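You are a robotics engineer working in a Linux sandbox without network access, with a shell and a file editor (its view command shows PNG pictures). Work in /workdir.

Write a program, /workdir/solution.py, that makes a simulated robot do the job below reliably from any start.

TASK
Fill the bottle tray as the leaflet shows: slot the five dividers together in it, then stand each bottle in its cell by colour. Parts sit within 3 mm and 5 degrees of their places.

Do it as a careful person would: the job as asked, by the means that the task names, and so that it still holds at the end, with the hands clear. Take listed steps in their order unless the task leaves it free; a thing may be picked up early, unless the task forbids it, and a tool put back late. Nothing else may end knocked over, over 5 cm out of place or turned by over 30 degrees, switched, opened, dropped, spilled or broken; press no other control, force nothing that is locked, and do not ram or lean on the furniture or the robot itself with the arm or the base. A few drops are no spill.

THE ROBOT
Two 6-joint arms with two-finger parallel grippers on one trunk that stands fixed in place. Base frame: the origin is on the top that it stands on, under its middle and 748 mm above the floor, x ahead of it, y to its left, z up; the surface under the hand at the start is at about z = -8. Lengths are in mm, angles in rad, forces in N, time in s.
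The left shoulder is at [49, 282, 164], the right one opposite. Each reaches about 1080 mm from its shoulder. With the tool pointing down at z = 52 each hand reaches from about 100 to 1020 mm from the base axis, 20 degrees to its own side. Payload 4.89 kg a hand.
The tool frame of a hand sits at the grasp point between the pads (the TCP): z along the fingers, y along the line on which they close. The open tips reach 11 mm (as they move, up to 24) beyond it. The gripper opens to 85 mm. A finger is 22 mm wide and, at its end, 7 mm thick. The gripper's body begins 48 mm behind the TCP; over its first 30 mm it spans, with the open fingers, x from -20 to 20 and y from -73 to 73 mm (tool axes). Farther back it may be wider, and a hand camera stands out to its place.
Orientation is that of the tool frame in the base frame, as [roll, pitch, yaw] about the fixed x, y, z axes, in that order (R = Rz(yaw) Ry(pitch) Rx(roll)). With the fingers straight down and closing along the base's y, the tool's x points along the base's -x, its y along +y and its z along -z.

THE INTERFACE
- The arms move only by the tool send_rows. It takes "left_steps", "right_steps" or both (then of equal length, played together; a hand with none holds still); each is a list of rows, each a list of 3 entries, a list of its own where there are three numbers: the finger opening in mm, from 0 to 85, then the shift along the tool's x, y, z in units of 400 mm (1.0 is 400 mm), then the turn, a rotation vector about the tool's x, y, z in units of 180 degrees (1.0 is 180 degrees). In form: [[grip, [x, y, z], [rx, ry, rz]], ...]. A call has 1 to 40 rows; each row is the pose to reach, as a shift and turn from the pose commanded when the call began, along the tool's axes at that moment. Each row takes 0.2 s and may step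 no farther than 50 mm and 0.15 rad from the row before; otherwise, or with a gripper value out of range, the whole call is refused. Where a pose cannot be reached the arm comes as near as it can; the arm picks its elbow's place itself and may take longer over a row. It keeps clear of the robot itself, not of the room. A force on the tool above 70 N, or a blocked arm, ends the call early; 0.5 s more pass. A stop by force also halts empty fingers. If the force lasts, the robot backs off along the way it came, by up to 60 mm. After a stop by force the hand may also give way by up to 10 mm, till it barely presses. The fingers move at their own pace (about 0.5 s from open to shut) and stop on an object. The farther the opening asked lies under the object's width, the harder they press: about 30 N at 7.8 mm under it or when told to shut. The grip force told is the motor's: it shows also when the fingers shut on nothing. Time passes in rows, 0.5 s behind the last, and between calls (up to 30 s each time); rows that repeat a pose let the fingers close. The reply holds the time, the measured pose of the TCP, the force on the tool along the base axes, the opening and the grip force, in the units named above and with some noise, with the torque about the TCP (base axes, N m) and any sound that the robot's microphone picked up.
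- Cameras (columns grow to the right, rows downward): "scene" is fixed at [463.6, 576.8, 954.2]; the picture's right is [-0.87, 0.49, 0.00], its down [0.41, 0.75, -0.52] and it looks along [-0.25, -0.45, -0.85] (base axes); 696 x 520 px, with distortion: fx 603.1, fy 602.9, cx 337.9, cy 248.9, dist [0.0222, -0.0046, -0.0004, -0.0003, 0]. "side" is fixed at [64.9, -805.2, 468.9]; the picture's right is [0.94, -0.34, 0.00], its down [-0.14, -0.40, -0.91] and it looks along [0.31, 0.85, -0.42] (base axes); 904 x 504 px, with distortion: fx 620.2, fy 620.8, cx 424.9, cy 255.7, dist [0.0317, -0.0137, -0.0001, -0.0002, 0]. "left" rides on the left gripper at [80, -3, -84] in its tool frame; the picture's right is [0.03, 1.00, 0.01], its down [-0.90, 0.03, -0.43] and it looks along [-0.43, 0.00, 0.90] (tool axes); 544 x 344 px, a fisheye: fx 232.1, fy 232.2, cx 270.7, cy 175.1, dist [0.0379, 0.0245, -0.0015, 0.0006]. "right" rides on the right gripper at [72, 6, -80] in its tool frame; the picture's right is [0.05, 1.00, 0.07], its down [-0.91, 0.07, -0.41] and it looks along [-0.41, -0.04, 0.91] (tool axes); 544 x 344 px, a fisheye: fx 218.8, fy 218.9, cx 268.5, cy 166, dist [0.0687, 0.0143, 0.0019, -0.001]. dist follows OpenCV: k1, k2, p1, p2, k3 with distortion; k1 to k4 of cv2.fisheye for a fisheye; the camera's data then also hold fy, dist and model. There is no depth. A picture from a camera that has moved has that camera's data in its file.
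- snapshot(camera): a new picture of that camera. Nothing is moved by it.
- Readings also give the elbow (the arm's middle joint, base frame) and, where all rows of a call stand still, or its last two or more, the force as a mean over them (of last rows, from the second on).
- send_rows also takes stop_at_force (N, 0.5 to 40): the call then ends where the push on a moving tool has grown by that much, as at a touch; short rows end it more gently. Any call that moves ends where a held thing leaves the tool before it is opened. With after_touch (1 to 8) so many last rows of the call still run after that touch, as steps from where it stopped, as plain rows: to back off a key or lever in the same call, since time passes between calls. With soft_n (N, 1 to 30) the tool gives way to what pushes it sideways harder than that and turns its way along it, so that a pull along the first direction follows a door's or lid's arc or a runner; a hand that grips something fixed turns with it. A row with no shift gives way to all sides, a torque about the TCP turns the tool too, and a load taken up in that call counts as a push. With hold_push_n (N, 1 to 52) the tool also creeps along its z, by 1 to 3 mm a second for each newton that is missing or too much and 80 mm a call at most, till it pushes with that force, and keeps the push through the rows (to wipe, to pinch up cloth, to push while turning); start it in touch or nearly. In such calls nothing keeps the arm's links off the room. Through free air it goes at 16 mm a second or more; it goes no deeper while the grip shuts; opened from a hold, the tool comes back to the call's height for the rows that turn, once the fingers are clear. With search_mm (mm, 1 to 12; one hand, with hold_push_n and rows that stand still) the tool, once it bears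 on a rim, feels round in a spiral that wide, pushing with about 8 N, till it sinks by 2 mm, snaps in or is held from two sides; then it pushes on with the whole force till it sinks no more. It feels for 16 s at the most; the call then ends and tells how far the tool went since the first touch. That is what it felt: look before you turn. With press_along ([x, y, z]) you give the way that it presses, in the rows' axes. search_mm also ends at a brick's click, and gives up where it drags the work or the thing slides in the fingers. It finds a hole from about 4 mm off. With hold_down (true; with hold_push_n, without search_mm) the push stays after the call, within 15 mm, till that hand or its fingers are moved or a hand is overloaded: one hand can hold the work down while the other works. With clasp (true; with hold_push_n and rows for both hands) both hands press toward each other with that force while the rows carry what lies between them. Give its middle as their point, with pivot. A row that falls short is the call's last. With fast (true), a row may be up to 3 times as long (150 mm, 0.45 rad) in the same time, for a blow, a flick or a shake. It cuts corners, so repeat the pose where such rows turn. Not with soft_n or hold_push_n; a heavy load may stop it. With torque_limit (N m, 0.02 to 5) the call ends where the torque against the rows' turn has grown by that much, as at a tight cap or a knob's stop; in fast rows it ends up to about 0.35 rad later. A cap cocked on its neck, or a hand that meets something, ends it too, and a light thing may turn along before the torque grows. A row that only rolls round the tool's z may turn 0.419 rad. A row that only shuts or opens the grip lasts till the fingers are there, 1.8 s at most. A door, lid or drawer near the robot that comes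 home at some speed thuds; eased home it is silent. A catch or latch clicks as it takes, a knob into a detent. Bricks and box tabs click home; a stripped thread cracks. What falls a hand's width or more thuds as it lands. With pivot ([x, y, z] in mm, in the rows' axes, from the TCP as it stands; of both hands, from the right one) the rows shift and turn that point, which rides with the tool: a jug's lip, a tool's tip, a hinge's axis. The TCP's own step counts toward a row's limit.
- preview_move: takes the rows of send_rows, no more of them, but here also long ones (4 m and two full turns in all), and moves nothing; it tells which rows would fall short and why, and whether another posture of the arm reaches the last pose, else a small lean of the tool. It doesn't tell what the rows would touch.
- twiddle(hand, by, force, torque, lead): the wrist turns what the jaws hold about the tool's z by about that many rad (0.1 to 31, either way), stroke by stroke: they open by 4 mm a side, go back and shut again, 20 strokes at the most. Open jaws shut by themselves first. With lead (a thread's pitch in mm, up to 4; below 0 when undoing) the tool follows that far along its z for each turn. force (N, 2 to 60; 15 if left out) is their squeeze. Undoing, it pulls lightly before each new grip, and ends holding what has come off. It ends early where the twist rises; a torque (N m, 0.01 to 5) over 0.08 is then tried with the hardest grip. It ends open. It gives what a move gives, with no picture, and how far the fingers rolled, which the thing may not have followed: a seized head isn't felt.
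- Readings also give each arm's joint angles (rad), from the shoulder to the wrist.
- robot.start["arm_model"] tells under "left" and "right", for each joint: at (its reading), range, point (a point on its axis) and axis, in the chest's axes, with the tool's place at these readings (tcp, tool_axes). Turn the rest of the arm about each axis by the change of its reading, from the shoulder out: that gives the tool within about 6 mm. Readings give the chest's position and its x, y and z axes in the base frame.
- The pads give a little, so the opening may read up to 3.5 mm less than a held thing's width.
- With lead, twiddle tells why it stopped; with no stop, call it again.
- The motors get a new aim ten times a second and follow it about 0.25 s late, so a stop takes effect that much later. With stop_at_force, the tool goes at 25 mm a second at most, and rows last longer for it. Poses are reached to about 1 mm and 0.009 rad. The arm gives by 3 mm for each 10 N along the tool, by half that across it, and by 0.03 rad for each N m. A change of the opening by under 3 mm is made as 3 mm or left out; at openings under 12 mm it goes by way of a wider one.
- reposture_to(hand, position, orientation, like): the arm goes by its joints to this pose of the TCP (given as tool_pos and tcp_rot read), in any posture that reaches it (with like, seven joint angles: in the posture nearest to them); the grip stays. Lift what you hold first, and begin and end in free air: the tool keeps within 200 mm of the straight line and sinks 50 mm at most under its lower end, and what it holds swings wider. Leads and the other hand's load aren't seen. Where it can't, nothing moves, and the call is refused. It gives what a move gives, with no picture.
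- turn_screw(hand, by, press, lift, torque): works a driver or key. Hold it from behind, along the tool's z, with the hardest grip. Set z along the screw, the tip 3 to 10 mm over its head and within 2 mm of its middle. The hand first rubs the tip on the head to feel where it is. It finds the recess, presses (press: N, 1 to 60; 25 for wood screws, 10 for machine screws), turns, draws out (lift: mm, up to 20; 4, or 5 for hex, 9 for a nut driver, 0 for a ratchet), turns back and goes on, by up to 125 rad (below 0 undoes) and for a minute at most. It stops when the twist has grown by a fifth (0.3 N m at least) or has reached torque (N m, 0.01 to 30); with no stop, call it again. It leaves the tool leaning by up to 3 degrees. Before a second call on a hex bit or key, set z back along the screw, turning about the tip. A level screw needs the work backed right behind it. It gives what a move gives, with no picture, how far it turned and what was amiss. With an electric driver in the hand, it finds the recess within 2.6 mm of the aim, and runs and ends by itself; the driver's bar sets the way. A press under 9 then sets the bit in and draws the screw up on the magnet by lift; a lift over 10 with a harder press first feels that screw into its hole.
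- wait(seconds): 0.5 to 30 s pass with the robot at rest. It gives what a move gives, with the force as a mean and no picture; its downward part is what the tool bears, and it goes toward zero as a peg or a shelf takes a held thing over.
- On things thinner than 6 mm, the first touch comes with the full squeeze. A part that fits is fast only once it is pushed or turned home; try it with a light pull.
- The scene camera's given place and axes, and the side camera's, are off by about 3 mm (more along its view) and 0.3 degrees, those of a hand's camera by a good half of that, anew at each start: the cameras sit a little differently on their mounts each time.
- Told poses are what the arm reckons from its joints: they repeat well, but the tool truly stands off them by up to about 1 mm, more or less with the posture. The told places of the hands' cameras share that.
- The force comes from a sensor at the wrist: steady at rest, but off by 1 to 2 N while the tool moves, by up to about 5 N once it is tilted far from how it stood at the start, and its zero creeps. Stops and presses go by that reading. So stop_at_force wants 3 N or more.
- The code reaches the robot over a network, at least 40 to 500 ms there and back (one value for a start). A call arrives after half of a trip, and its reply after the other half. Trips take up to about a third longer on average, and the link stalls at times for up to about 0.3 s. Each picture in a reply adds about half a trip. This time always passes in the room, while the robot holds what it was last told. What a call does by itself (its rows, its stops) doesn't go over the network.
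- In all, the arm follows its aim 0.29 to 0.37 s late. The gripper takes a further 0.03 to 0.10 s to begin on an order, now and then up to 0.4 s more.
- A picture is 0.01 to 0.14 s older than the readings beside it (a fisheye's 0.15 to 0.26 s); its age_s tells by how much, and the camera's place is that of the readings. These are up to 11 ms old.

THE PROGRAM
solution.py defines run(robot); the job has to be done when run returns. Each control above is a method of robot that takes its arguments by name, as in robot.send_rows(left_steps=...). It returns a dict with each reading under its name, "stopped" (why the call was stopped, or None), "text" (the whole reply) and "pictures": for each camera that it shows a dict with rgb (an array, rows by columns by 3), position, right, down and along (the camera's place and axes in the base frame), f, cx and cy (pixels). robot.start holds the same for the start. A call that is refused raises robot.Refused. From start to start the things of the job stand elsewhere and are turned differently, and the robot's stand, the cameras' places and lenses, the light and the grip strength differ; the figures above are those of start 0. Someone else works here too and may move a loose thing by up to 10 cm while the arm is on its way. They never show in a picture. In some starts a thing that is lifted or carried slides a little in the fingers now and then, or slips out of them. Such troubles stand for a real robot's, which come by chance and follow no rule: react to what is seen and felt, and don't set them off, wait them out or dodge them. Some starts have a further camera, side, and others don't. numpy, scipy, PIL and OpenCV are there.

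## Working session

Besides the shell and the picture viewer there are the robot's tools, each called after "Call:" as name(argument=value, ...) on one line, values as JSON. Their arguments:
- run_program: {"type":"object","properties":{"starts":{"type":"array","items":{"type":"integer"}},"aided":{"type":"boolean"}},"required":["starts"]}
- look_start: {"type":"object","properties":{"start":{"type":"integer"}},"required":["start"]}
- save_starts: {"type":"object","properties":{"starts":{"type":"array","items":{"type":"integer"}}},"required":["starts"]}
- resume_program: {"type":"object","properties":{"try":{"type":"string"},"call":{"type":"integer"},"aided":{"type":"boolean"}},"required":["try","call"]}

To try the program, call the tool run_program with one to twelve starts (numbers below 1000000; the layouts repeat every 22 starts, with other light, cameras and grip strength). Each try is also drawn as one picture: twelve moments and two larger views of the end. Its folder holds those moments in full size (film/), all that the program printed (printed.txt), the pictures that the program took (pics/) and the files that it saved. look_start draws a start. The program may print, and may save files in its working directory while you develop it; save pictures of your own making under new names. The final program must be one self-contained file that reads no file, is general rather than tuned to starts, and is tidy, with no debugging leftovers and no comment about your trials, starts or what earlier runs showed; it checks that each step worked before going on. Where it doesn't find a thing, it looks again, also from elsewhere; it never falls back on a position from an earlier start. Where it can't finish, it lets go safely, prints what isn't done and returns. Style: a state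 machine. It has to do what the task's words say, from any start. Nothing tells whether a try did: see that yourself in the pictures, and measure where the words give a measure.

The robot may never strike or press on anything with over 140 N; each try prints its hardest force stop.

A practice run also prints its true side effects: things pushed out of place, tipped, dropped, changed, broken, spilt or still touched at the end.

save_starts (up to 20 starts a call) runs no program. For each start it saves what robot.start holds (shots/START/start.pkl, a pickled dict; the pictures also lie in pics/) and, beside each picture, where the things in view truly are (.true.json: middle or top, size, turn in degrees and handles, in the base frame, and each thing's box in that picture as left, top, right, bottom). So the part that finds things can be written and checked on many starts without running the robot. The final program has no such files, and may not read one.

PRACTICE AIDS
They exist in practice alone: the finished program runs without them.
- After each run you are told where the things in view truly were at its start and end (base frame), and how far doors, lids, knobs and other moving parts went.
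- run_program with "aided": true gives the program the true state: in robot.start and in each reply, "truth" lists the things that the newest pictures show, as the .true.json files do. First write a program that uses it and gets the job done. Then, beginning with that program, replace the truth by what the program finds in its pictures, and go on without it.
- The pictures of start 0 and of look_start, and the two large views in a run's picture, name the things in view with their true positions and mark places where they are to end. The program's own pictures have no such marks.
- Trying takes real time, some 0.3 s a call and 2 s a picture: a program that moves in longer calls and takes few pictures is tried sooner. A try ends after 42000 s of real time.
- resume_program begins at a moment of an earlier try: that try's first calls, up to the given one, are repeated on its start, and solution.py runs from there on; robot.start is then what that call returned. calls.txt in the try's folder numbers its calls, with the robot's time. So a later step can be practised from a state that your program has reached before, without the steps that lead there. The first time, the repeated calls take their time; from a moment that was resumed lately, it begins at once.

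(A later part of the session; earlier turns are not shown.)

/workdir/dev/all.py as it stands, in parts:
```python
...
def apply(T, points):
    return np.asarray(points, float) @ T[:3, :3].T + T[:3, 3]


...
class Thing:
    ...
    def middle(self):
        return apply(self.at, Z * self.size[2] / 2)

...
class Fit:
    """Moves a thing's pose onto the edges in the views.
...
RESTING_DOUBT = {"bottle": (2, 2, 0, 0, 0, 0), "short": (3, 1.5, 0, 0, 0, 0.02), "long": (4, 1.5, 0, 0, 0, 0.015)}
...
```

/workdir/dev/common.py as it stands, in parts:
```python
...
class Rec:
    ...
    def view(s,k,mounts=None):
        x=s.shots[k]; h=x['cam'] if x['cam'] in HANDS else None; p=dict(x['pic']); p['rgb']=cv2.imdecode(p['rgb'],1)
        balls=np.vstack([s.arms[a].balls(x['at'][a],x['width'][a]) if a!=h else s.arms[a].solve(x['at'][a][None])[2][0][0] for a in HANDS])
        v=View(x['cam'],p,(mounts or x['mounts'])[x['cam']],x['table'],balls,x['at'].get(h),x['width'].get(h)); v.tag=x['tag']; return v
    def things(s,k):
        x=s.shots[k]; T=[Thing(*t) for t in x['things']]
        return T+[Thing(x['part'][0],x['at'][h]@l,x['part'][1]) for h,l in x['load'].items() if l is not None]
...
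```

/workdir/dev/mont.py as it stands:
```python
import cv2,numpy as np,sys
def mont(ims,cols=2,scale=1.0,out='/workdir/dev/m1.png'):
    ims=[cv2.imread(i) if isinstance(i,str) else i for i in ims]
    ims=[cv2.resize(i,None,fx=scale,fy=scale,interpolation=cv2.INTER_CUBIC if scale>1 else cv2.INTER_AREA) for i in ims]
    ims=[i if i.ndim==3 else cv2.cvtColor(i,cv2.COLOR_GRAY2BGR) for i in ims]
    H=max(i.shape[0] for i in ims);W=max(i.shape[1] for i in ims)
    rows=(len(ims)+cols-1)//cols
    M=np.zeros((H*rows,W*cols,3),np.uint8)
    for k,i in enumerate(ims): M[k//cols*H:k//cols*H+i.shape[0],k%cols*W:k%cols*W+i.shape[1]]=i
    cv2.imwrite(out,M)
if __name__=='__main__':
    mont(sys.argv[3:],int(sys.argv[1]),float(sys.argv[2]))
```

View /workdir/dev/m2.png

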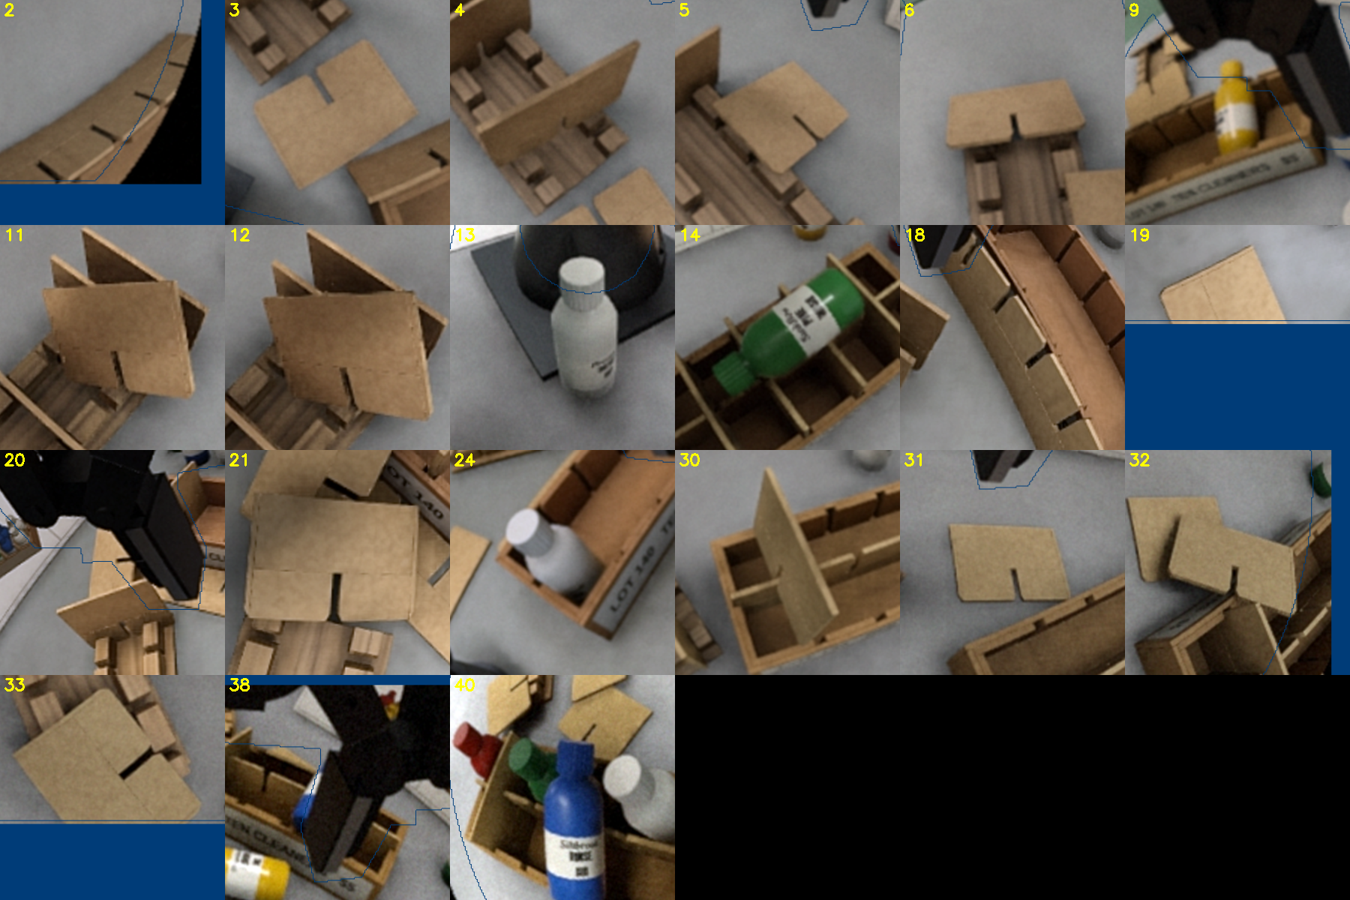

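```bash
cd /workdir/runs; sed -n 1,48p 011_start28/log.txt | cut -c1-200; grep -h " check " 011_start{29,30,32,34,35,36}/log.txt | sed 's/.*off/off/' | cut -c1-70 | paste - - | head -50
```

```text
   32   0 survey    68.6s table -11.8 tray err[ 0.6 -0.1 -1.8] tilt 0.0/0 0.94/0.85/3124 0.98/0.99/3127 missing [] leaflet True []
   79  10 calibrate 28.8s table -10.9 tray err[ 0.6 -0.1 -0.9] tilt 0.0/0 0.98/0.99/5022 missing [] leaflet True []
   79  16 choose     0.0s long divider at [283.3 298.9  23.2] by left grip 0 cost 5.4 
   85  16 approach   3.6s err[ 0.8 -0.2 -1.8] tilt 0.0/0 0.93/1.00/176 d[-0.5 -0.2  0.  -0.   0.  -0.1]
   97  17 grasp      7.8s 
  104  17 carry      6.3s 
  111  17 align      9.7s err[ 0.4  0.4 -0.4] tilt 0.4/0 0.77/0.76/289 d[ 0.4 -0.3  0.5 -0.1  0.2 -0. ] n6 W | tray err[ 0.6  0.3 -0.9]  0.99/0.98/383 0.99/0.98/383
      stop left [299.   42.7  46.7] F [ 0.4 -0.2  1. ] w 4.0 stopped in row 23 (left hand): the force [] short 6.2
  116  21 insert     5.4s 
  119  21 release    2.1s 
  122  21 check      2.4s  | tray err[ 0.5 -0.1 -0.9]  1.00/1.00/276 off [ 0.6 -0.6] 0.73/0.61/181 true err[ 1.5 -0.1 -0.9] tilt 0.0/0
  122  22 choose     0.0s short divider at [263.  269.   31.2] by left grip 0 cost 3.8 
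  133  22 approach   7.2s err[-0.2  0.6 -1.8] tilt 0.0/0 0.89/0.72/73 d[ 0.5 -0.3  0.   0.  -0.  -0.1]
  145  23 grasp      7.5s 
  155  23 carry      9.2s 
  162  23 align      9.6s err[ 0.6  0.4 -1.3] tilt 0.5/0 0.80/0.86/137 d[-0.1  0.2  0.3 -0.   0.2 -0.3] n6 W | tray err[ 0.3 -0.1 -0.9]  1.00/1.00/480 1.00/1.00/480
      stop left [274.2 115.2  62.7] F [-0.3 -0.5  0.8] w 4.0 stopped in row 25 (left hand): the force [] short 6.3
  168  27 insert     7.9s 
  171  27 release    2.3s 
      stop left [294.1 112.   88.1] F [-0.5 -0.1  1.8] w 0.0 stopped in row 9 (left hand): the force  [] short 11.0
  177  27 press      5.0s 
  180  27 check      2.9s  | tray err[ 0.7  0.  -0.9]  0.98/1.00/306 off [-0.7 -0.4] 0.93/0.99/72 true err[ 1.2 -0.1 -0.9] tilt 0.0/1
  180  28 choose     0.0s short divider at [242.1 239.8  31.2] by left grip 0 cost 3.9 
  185  28 approach   3.6s err[ 0.3 -0.1 -1.8] tilt 0.0/0 0.84/0.72/73 d[-0.1 -0.2  0.  -0.  -0.  -0. ]
  197  29 grasp      7.7s 
  212  29 carry     13.9s 
  219  29 align      9.8s err[-0.2  0.6 -1. ] tilt 0.4/0 0.85/0.94/137 d[ 0.5  0.3  0.1 -0.2  0.  -0. ] n6 W | tray err[ 0.5  0.1 -0.9]  0.98/1.00/495 0.98/1.00/496
      stop left [277.5  67.7  63.1] F [-0.2 -0.5  1.3] w 4.0 stopped in row 24 (left hand): the force [] short 6.0
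  225  33 insert     7.7s 
  227  33 release    2.6s 
      stop left [298.8  66.3  87.9] F [ 0.3 -0.7  1.5] w 0.0 stopped in row 9 (left hand): the force  [] short 10.8
  234  33 press      6.1s 
  237  33 check      3.1s  | tray err[ 0.6 -0.2 -0.9]  0.99/1.00/294 off [-0.7  0. ] 0.85/0.99/72 true err[ 0.1 -0.2 -0.9] tilt 0.0/0
  237  34 choose     0.0s short divider at [303.8 329.7  31.2] by left grip 0 cost 3.4 
  240  34 approach   2.6s err[ 1.4 -0.4 -1.8] tilt 0.0/0 0.95/0.81/73 d[-1.1  0.5  0.  -0.   0.  -0. ]
  248  35 grasp      5.8s 
  260  35 carry     12.2s 
  268  35 align      9.6s err[ 0.5  0.9 -1.5] tilt 0.3/1 0.91/1.00/137 d[-0.3  0.2  0.2 -0.2  0.  -0.2] n6 W | tray err[ 0.9 -0.2 -0.9]  0.95/0.99/437 0.95/0.99/438
      stop left [282.4  19.9  63.3] F [ 0.  -0.6  1.1] w 4.0 stopped in row 24 (left hand): the force [] short 5.8
  273  39 insert     8.6s 
  276  39 release    2.5s 
      stop left [301.2  17.5  88.1] F [ 0.  -0.8  1.3] w 0.0 stopped in row 9 (left hand): the force  [] short 10.9
  282  39 press      6.2s 
  285  39 check      2.9s  | tray err[-0.1  0.1 -0.9]  0.99/1.00/286 off [-0.2 -0.1] 0.85/0.99/72 true err[ 0.4  0.2 -0.9] tilt 0.0/0
  285  40 choose     0.0s short divider at [324.4 358.7  31.2] by left grip 0 cost 3.5 
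  289  40 approach   2.6s err[ 0.3 -0.4 -1.8] tilt 0.0/0 0.96/0.71/73 d[ 0.   0.1  0.  -0.   0.   0.1]
  300  41 grasp      7.9s 
  313  41 carry     11.9s 
off [-0.7  0.6] 1.00/1.00/121 true err[-0.1  0.8 -0.7] tilt 0.0/0	off [-0.3  0.4] 0.86/0.99/73 true err[ 0.5  0.2 -0.7] tilt 0.0/1
off [0.3 0.2] 0.92/0.99/73 true err[ 0.5 -0.3 -0.7] tilt 0.0/1	off [0.1 0.4] 0.85/0.72/73 true err[ 0.6  0.4 -0.7] tilt 0.0/1
off [0.6 0.4] 0.89/0.99/73 true err[ 0.6  0.1 -0.7] tilt 0.0/0	off [-0.2 -0.2] 0.89/0.88/38 true err[-0.3 -0.6 -0.7] tilt 0.0/0
off [-1.  2.] 0.95/0.95/56 true err[-1.8  1.1 -0.7] tilt 0.0/0	off [-0.7 -0.7] 0.94/0.97/53 true err[-0.9 -1.  -0.7] tilt 0.0/0
off [-0.7  1.1] 0.83/0.93/66 true err[-1.7  0.3 -0.7] tilt 0.0/0	off [ 0.6 -0.4] 0.93/0.98/56 true err[ 0.3 -1.2 -0.7] tilt 0.0/0
off [-0.2 -0.9] 0.80/0.86/61 true err[ 0.5 -0.7 -0.7] tilt 0.0/0	off [-0.1 -0.8] 0.92/0.93/60 true err[ 0.4 -0.9 -0.7] tilt 0.0/0
off [-0.9 -0.5] 0.93/0.93/56 true err[-0.8 -1.1 -0.7] tilt 0.0/0	off [1.2 1.2] 0.84/0.85/51 true err[ 1.1  1.4 -0.7] tilt 0.0/0
off [-0.7  0.5] 0.96/0.97/53 true err[-0.8 -0.5 -0.7] tilt 0.0/0	off [0.5 0.5] 0.94/0.90/120 true err[-0.7 -0.8 -0.9] tilt 0.0/0
off [ 0.2 -0.3] 1.00/0.99/54 true err[ 0.   0.2 -0.9] tilt 0.0/0	off [-1.7 -0.2] 1.00/0.99/54 true err[-0.5 -0.8 -0.9] tilt 0.0/0
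off [ 0.2 -0.3] 1.00/0.99/54 true err[ 0.6 -0.5 -0.9] tilt 0.0/0	off [ 0.5 -0.2] 1.00/0.99/54 true err[ 0.   0.  -0.9] tilt 0.0/0
off [0.1 2. ] 0.95/0.90/38 true err[-0.  -1.5 -0.9] tilt 0.0/0	off [0.1 1.4] 0.94/0.94/65 true err[ 0.1 -1.2 -0.9] tilt 0.0/0
off [0.4 0.8] 1.00/1.00/53 true err[-0.2 -1.  -0.9] tilt 0.0/0	off [-0.1  0.6] 0.96/0.98/56 true err[ 0.8 -1.  -0.9] tilt 0.0/0
off [0.2 0. ] 0.93/0.96/55 true err[-0.4  0.6 -0.9] tilt 0.0/0	off [1.4 0.3] 0.93/0.92/57 true err[-1.3 -0.2 -0.9] tilt 0.0/0
off [1.  0.8] 0.81/0.78/64 true err[-0.8 -1.  -0.9] tilt 0.0/0	off [-0.3  1.9] 0.94/0.92/69 true err[ 0.2 -1.9 -0.9] tilt 0.0/0
off [2.6 0. ] 0.92/0.89/60 true err[-2.   0.  -0.9] tilt 0.0/0	off [-1.8 -1.3] 0.85/0.92/53 true err[ 1.7  0.8 -0.9] tilt 0.0/0
off [-0.7 -0.5] 1.00/1.00/173 true err[ 0.1 -1.1 -2.8] tilt 0.0/0	off [-0.3 -0.1] 0.82/0.99/73 true err[-0.5 -0.6 -2.8] tilt 0.0/0
off [-0.  -0.5] 1.00/0.99/73 true err[-0.7  0.2 -2.8] tilt 0.0/0	off [ 0.5 -0.5] 1.00/0.99/73 true err[-1.1  0.2 -2.8] tilt 0.0/0
off [ 0.  -0.6] 1.00/0.99/73 true err[-1.2  0.3 -2.8] tilt 0.0/0	off [-0.8 -0.6] 0.92/0.94/53 true err[ 0.6 -2.2 -2.8] tilt 0.0/0
off [-0.3  0.6] 0.85/0.89/54 true err[-0.1 -1.1 -2.8] tilt 0.0/0	off [-1.2  0.7] 0.81/0.84/62 true err[-0.6 -2.4 -2.8] tilt 0.0/0
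off [-0.6 -0.4] 0.80/0.92/54 true err[ 1.  -1.7 -2.8] tilt 0.0/0	off [0.8 0.5] 0.79/0.81/57 true err[-1.   0.5 -2.8] tilt 0.0/0
off [-1.2  2.3] 0.85/0.87/61 true err[-1.6 -1.7 -2.8] tilt 0.0/0	off [1.  0.4] 0.84/0.87/57 true err[ 0.  -0.5 -2.8] tilt 0.0/0
off [-0.9  2.2] 0.84/0.88/67 true err[-1.6 -1.3 -2.8] tilt 0.0/0	off [-0.7  2.6] 0.90/0.92/61 true err[-2.5 -2.  -2.8] tilt 0.0/0
off [-0.3  0.5] 0.86/0.88/59 true err[-0.5 -1.3 -2.8] tilt 0.0/0	off [0.7 0.3] 0.81/1.00/179 true err[-1.   0.6 -3.7] tilt 0.0/0
off [-0.2 -0.1] 0.89/0.99/72 true err[-0.5 -0.2 -3.7] tilt 0.0/0	off [-0.1  0.2] 0.82/0.99/72 true err[-0.9  0.1 -3.7] tilt 0.0/0
off [-0.4 -0.2] 0.83/0.99/72 true err[-0.1 -0.4 -3.7] tilt 0.0/0	off [-0.5  0.5] 0.83/0.99/72 true err[ 0.1 -0.4 -3.7] tilt 0.0/1
off [ 0.6 -1. ] 0.78/0.91/51 true err[ 1.   0.7 -3.7] tilt 0.0/0	off [-0.3  1.2] 0.84/0.90/56 true err[-1.8 -0.5 -3.7] tilt 0.0/0
off [-0.7  1.3] 0.90/0.89/61 true err[-1.1 -1.3 -3.7] tilt 0.0/0	off [-1.   0.2] 0.82/0.90/55 true err[-0.5 -1.7 -3.7] tilt 0.0/0
off [ 0.4 -2.1] 0.64/0.70/53 true err[ 1.9  0.6 -3.7] tilt 0.0/0	off [ 0.8 -1.7] 0.85/0.87/53 true err[ 1.6  0.9 -3.7] tilt 0.0/0
off [-0.7  0.3] 0.88/0.91/66 true err[-0.5 -1.  -3.7] tilt 0.0/0	off [-0.5 -0.1] 0.88/0.88/58 true err[ 0.1 -0.7 -3.7] tilt 0.0/0
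off [-0.7  1. ] 0.78/0.88/60 true err[-1.  -0.4 -3.7] tilt 0.0/0	off [ 1.9 -2. ] 0.77/0.80/52 true err[ 1.8  0.9 -3.7] tilt 0.0/0
off [-0.3 -0.5] 1.00/1.00/124 true err[ 0.7 -0.2  1.6] tilt 0.0/0	off [-0.6 -0.1] 0.97/0.99/71 true err[ 0.2 -0.2  1.6] tilt 0.0/0
off [ 0.1 -0.2] 1.00/0.99/54 true err[0.1 0.3 1.6] tilt 0.0/0	off [0.8 0.2] 1.00/0.99/54 true err[0.2 0.1 1.6] tilt 0.0/1
off [-0.1 -0.3] 0.97/0.99/72 true err[0.6 0.  1.6] tilt 0.0/0	off [-1.4  2.2] 0.95/0.90/38 true err[-0.7 -0.1  1.6] tilt 0.0/0
off [-1.4 -2.4] 0.84/0.88/38 true err[2.8 0.7 1.6] tilt 0.0/0	off [0.5 0.4] 0.83/0.91/53 true err[-0.8 -0.4  1.6] tilt 0.0/0
off [-0.6  0. ] 0.85/0.88/55 true err[ 0.9 -1.5  1.6] tilt 0.0/0	off [ 1.1 -1.3] 0.82/0.90/50 true err[0.8 0.7 1.6] tilt 0.0/0
off [ 0.  -0.2] 0.89/0.89/56 true err[ 1.2 -0.7  1.6] tilt 0.0/0	off [-1.1  0.9] 0.91/0.97/58 true err[-0.9 -1.2  1.6] tilt 0.0/0
off [-0.6  1.3] 0.91/0.94/65 true err[-0.7 -0.9  1.6] tilt 0.0/0	off [-0.  -1.6] 0.80/0.83/56 true err[ 1.9 -0.9  1.6] tilt 0.0/0
off [-0.8 -0.4] 0.86/0.88/56 true err[ 0.6 -1.8  1.6] tilt 0.0/0	off [ 0.4 -0.2] 0.67/0.86/181 true err[ 0.7  0.2 -0.2] tilt 0.0/0
off [ 1.4 -0.1] 0.99/0.99/72 true err[ 0.2 -0.7 -0.2] tilt 0.0/0	off [ 0.9 -0.4] 1.00/0.99/54 true err[ 0.4 -0.2 -0.2] tilt 0.0/0
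off [ 1.3 -0.6] 0.98/0.91/54 true err[ 0.3 -0.8 -0.2] tilt 0.0/0	off [-0.8 -0.5] 0.98/0.99/54 true err[ 0.4  0.6 -0.2] tilt 0.0/1
off [-0.1  0.9] 0.88/0.98/60 true err[ 0.2 -0.5 -0.2] tilt 0.0/0	off [-0.   0.3] 0.79/0.78/58 true err[-0.8 -0.5 -0.2] tilt 0.0/0
off [-0.7  0.3] 0.85/0.90/54 true err[ 0.6  0.4 -0.2] tilt 0.0/0	off [-1.   0.1] 0.91/0.96/53 true err[ 0.4 -0.2 -0.2] tilt 0.0/0
off [0.6 1.1] 0.92/0.93/64 true err[-0.7 -0.1 -0.2] tilt 0.0/0	off [-1.5  1.3] 0.83/0.82/60 true err[ 1.  -1.4 -0.2] tilt 0.0/0
off [ 0.7 -1. ] 0.86/0.85/57 true err[-1.   1.4 -0.2] tilt 0.0/0	off [-0.6  1.2] 0.84/0.88/55 true err[ 0.  -0.8 -0.2] tilt 0.0/0
off [0.5 0.7] 0.90/0.93/59 true err[-1.3 -1.1 -0.2] tilt 0.0/0	off [0.5 0.2] 0.82/0.85/61 true err[-0.6  0.2 -0.2] tilt 0.0/0
```

```bash
cd /workdir/dev; cat > t_off.py <<'E'
from common import *
A=[]
for f in sorted(glob.glob(f'/workdir/runs/{sys.argv[1]}/shots.pkl')):
    R=Rec(f.split('/')[-2]); row=[]
    for k,x in enumerate(R.shots):
        if x['tag']=='check' and x['part'][0]=='bottle' and x['truth']:
            T=R.things(k); tray=T[0]; tt=[t for t in x['truth'] if t['name']=='bottle tray']
            if not tt: continue
            at=x['at'][x['cam']]; b=min([t for t in T if t.kind=='bottle'],key=lambda t:np.linalg.norm((t.top-apply(at,Z*13))[:2]))
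            tb=min(x['truth'],key=lambda t:np.linalg.norm(b.middle-t['centre'])+999*('bottle'!=t['name'][-6:]))
            off=(np.array(tb['centre'])-tt[0]['centre'])-(b.middle-tray.middle); off[2]=0
            o=off@at[:3,:3]; row.append(np.linalg.norm(off)); A.append((x['cam']=='left',*o[:2],*off[:2]))
    print(f.split('/')[-2],np.round(row,1), np.mean(A[-len(row):],0)[1:] if row else '')
A=np.array(A)
for l in (0,1): print(l,A[A[:,0]==l][:,1:].mean(0),A[A[:,0]==l][:,1:].std(0))
E
python t_off.py '011_*'
```

```text
011_start25 [1.9 1.1 0.9 1.8 1.5 1.3 1.  1.4 2. ] [-0.58  0.79 -0.25  0.64]
011_start27 [] 
011_start28 [2.1 1.7 0.9 0.7 1.5 1.4 1.2 1.  0.9 1.3] [-0.13  0.35 -0.03  0.29]
011_start29 [0.7 2.4 1.7 1.7 1.3 0.8 0.9 1.8 1.7 1.2] [-0.81  0.2   0.67  0.33]
011_start30 [1.1 1.8 1.6 1.7 0.3 1.2 1.3 1.7 1.7 2. ] [-0.8   0.04  0.1   0.84]
011_start32 [1.3 0.7 1.9 1.5 0.4 2.  0.2 1.8 2.7 0.7] [-1.09  0.18  0.63  0.79]
011_start33 [] 
011_start34 [1.3 1.9 1.6 1.4 2.2 2.2 0.9 0.3 0.9 2.3] [ 0.19  0.04 -0.17 -0.1 ]
011_start35 [1.7 2.4 1.  0.8 1.9 1.3 0.8 0.7 2.  1. ] [ 0.31  0.26 -0.46 -0.1 ]
011_start36 [0.6 1.  0.8 0.9 0.6 1.7 1.7 0.8 1.2 0.9] [-0.23  0.45  0.02  0.44]
0 [-0.4   0.31  0.07  0.41] [1.08 0.81 1.06 0.9 ]
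1 [-0.25 -0.38 -0.03 -0.17] [1.03 0.99 1.48 0.14]
```

```bash
cd /workdir/dev; cat > t_off.py <<'E'
from common import *
A=[]
for f in sorted(glob.glob(f'/workdir/runs/{sys.argv[1]}/shots.pkl')):
    R=Rec(f.split('/')[-2]); n=0
    for k,x in enumerate(R.shots):
        if x['tag']=='check' and x['part'][0]=='bottle' and x['truth']:
            T=R.things(k); tray=T[0]; tt=[t for t in x['truth'] if t['name']=='bottle tray']
            if not tt: continue
            at=x['at'][x['cam']]; b=min([t for t in T if t.kind=='bottle'],key=lambda t:np.linalg.norm((t.top-apply(at,Z*13))[:2]))
            tb=min(x['truth'],key=lambda t:np.linalg.norm(b.middle-t['centre'])+999*('bottle'!=t['name'][-6:]))
            rel=np.array(tb['centre'])-tt[0]['centre']; off=rel-(b.middle-tray.middle); v=R.view(k); t0=tray.middle
            Fit(tray,[v],T,(2,2,0,0,0,0.015),reach=6); Fit(b,[v],T,RESTING_DOUBT['bottle'],reach=6); e=(b.middle-tray.middle)-rel
            A.append((*(off@at[:3,:3])[:2],*(e@at[:3,:3])[:2],*((tray.middle-t0)@at[:3,:3])[:2])); n+=1; dz=tray.middle[2]-tt[0]['centre'][2]
    if n: print(f.split('/')[-2],'dz %.1f'%dz,np.mean(A[-n:],0),np.std(A[-n:],0))
A=np.array(A); print(A.mean(0),A.std(0))
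E
python t_off.py '011_*'
```

```text
011_start25 dz -0.1 [-0.58  0.79 -0.04 -0.55 -0.11 -0.  ] [0.98 0.49 0.32 0.32 0.18 0.22]
011_start28 dz -0.9 [-0.13  0.35 -0.15 -0.25  0.05 -0.09] [0.89 0.85 0.18 0.41 0.15 0.16]
011_start29 dz -0.7 [-0.81  0.2   0.37 -0.22 -0.01 -0.04] [1.05 0.69 0.42 0.53 0.16 0.16]
011_start30 dz -0.9 [-0.8   0.04 -0.16 -0.47  0.01  0.04] [0.77 1.02 0.36 0.38 0.13 0.16]
011_start32 dz -2.8 [-1.09  0.18 -0.02 -0.53  0.15  0.04] [0.82 0.66 0.42 0.25 0.19 0.17]
011_start34 dz -3.7 [ 0.19  0.04 -0.05  0.17  0.06  0.03] [1.5  0.54 0.41 0.32 0.11 0.3 ]
011_start35 dz 1.6 [ 0.31  0.26 -0.62  0.01 -0.07 -0.05] [0.91 1.1  0.39 0.31 0.18 0.23]
011_start36 dz -0.2 [-0.23  0.45 -0.03  0.1   0.09 -0.01] [0.54 0.81 0.38 0.3  0.23 0.21]
[-0.39  0.28 -0.09 -0.21  0.02 -0.01] [1.08 0.83 0.45 0.45 0.19 0.21]
```

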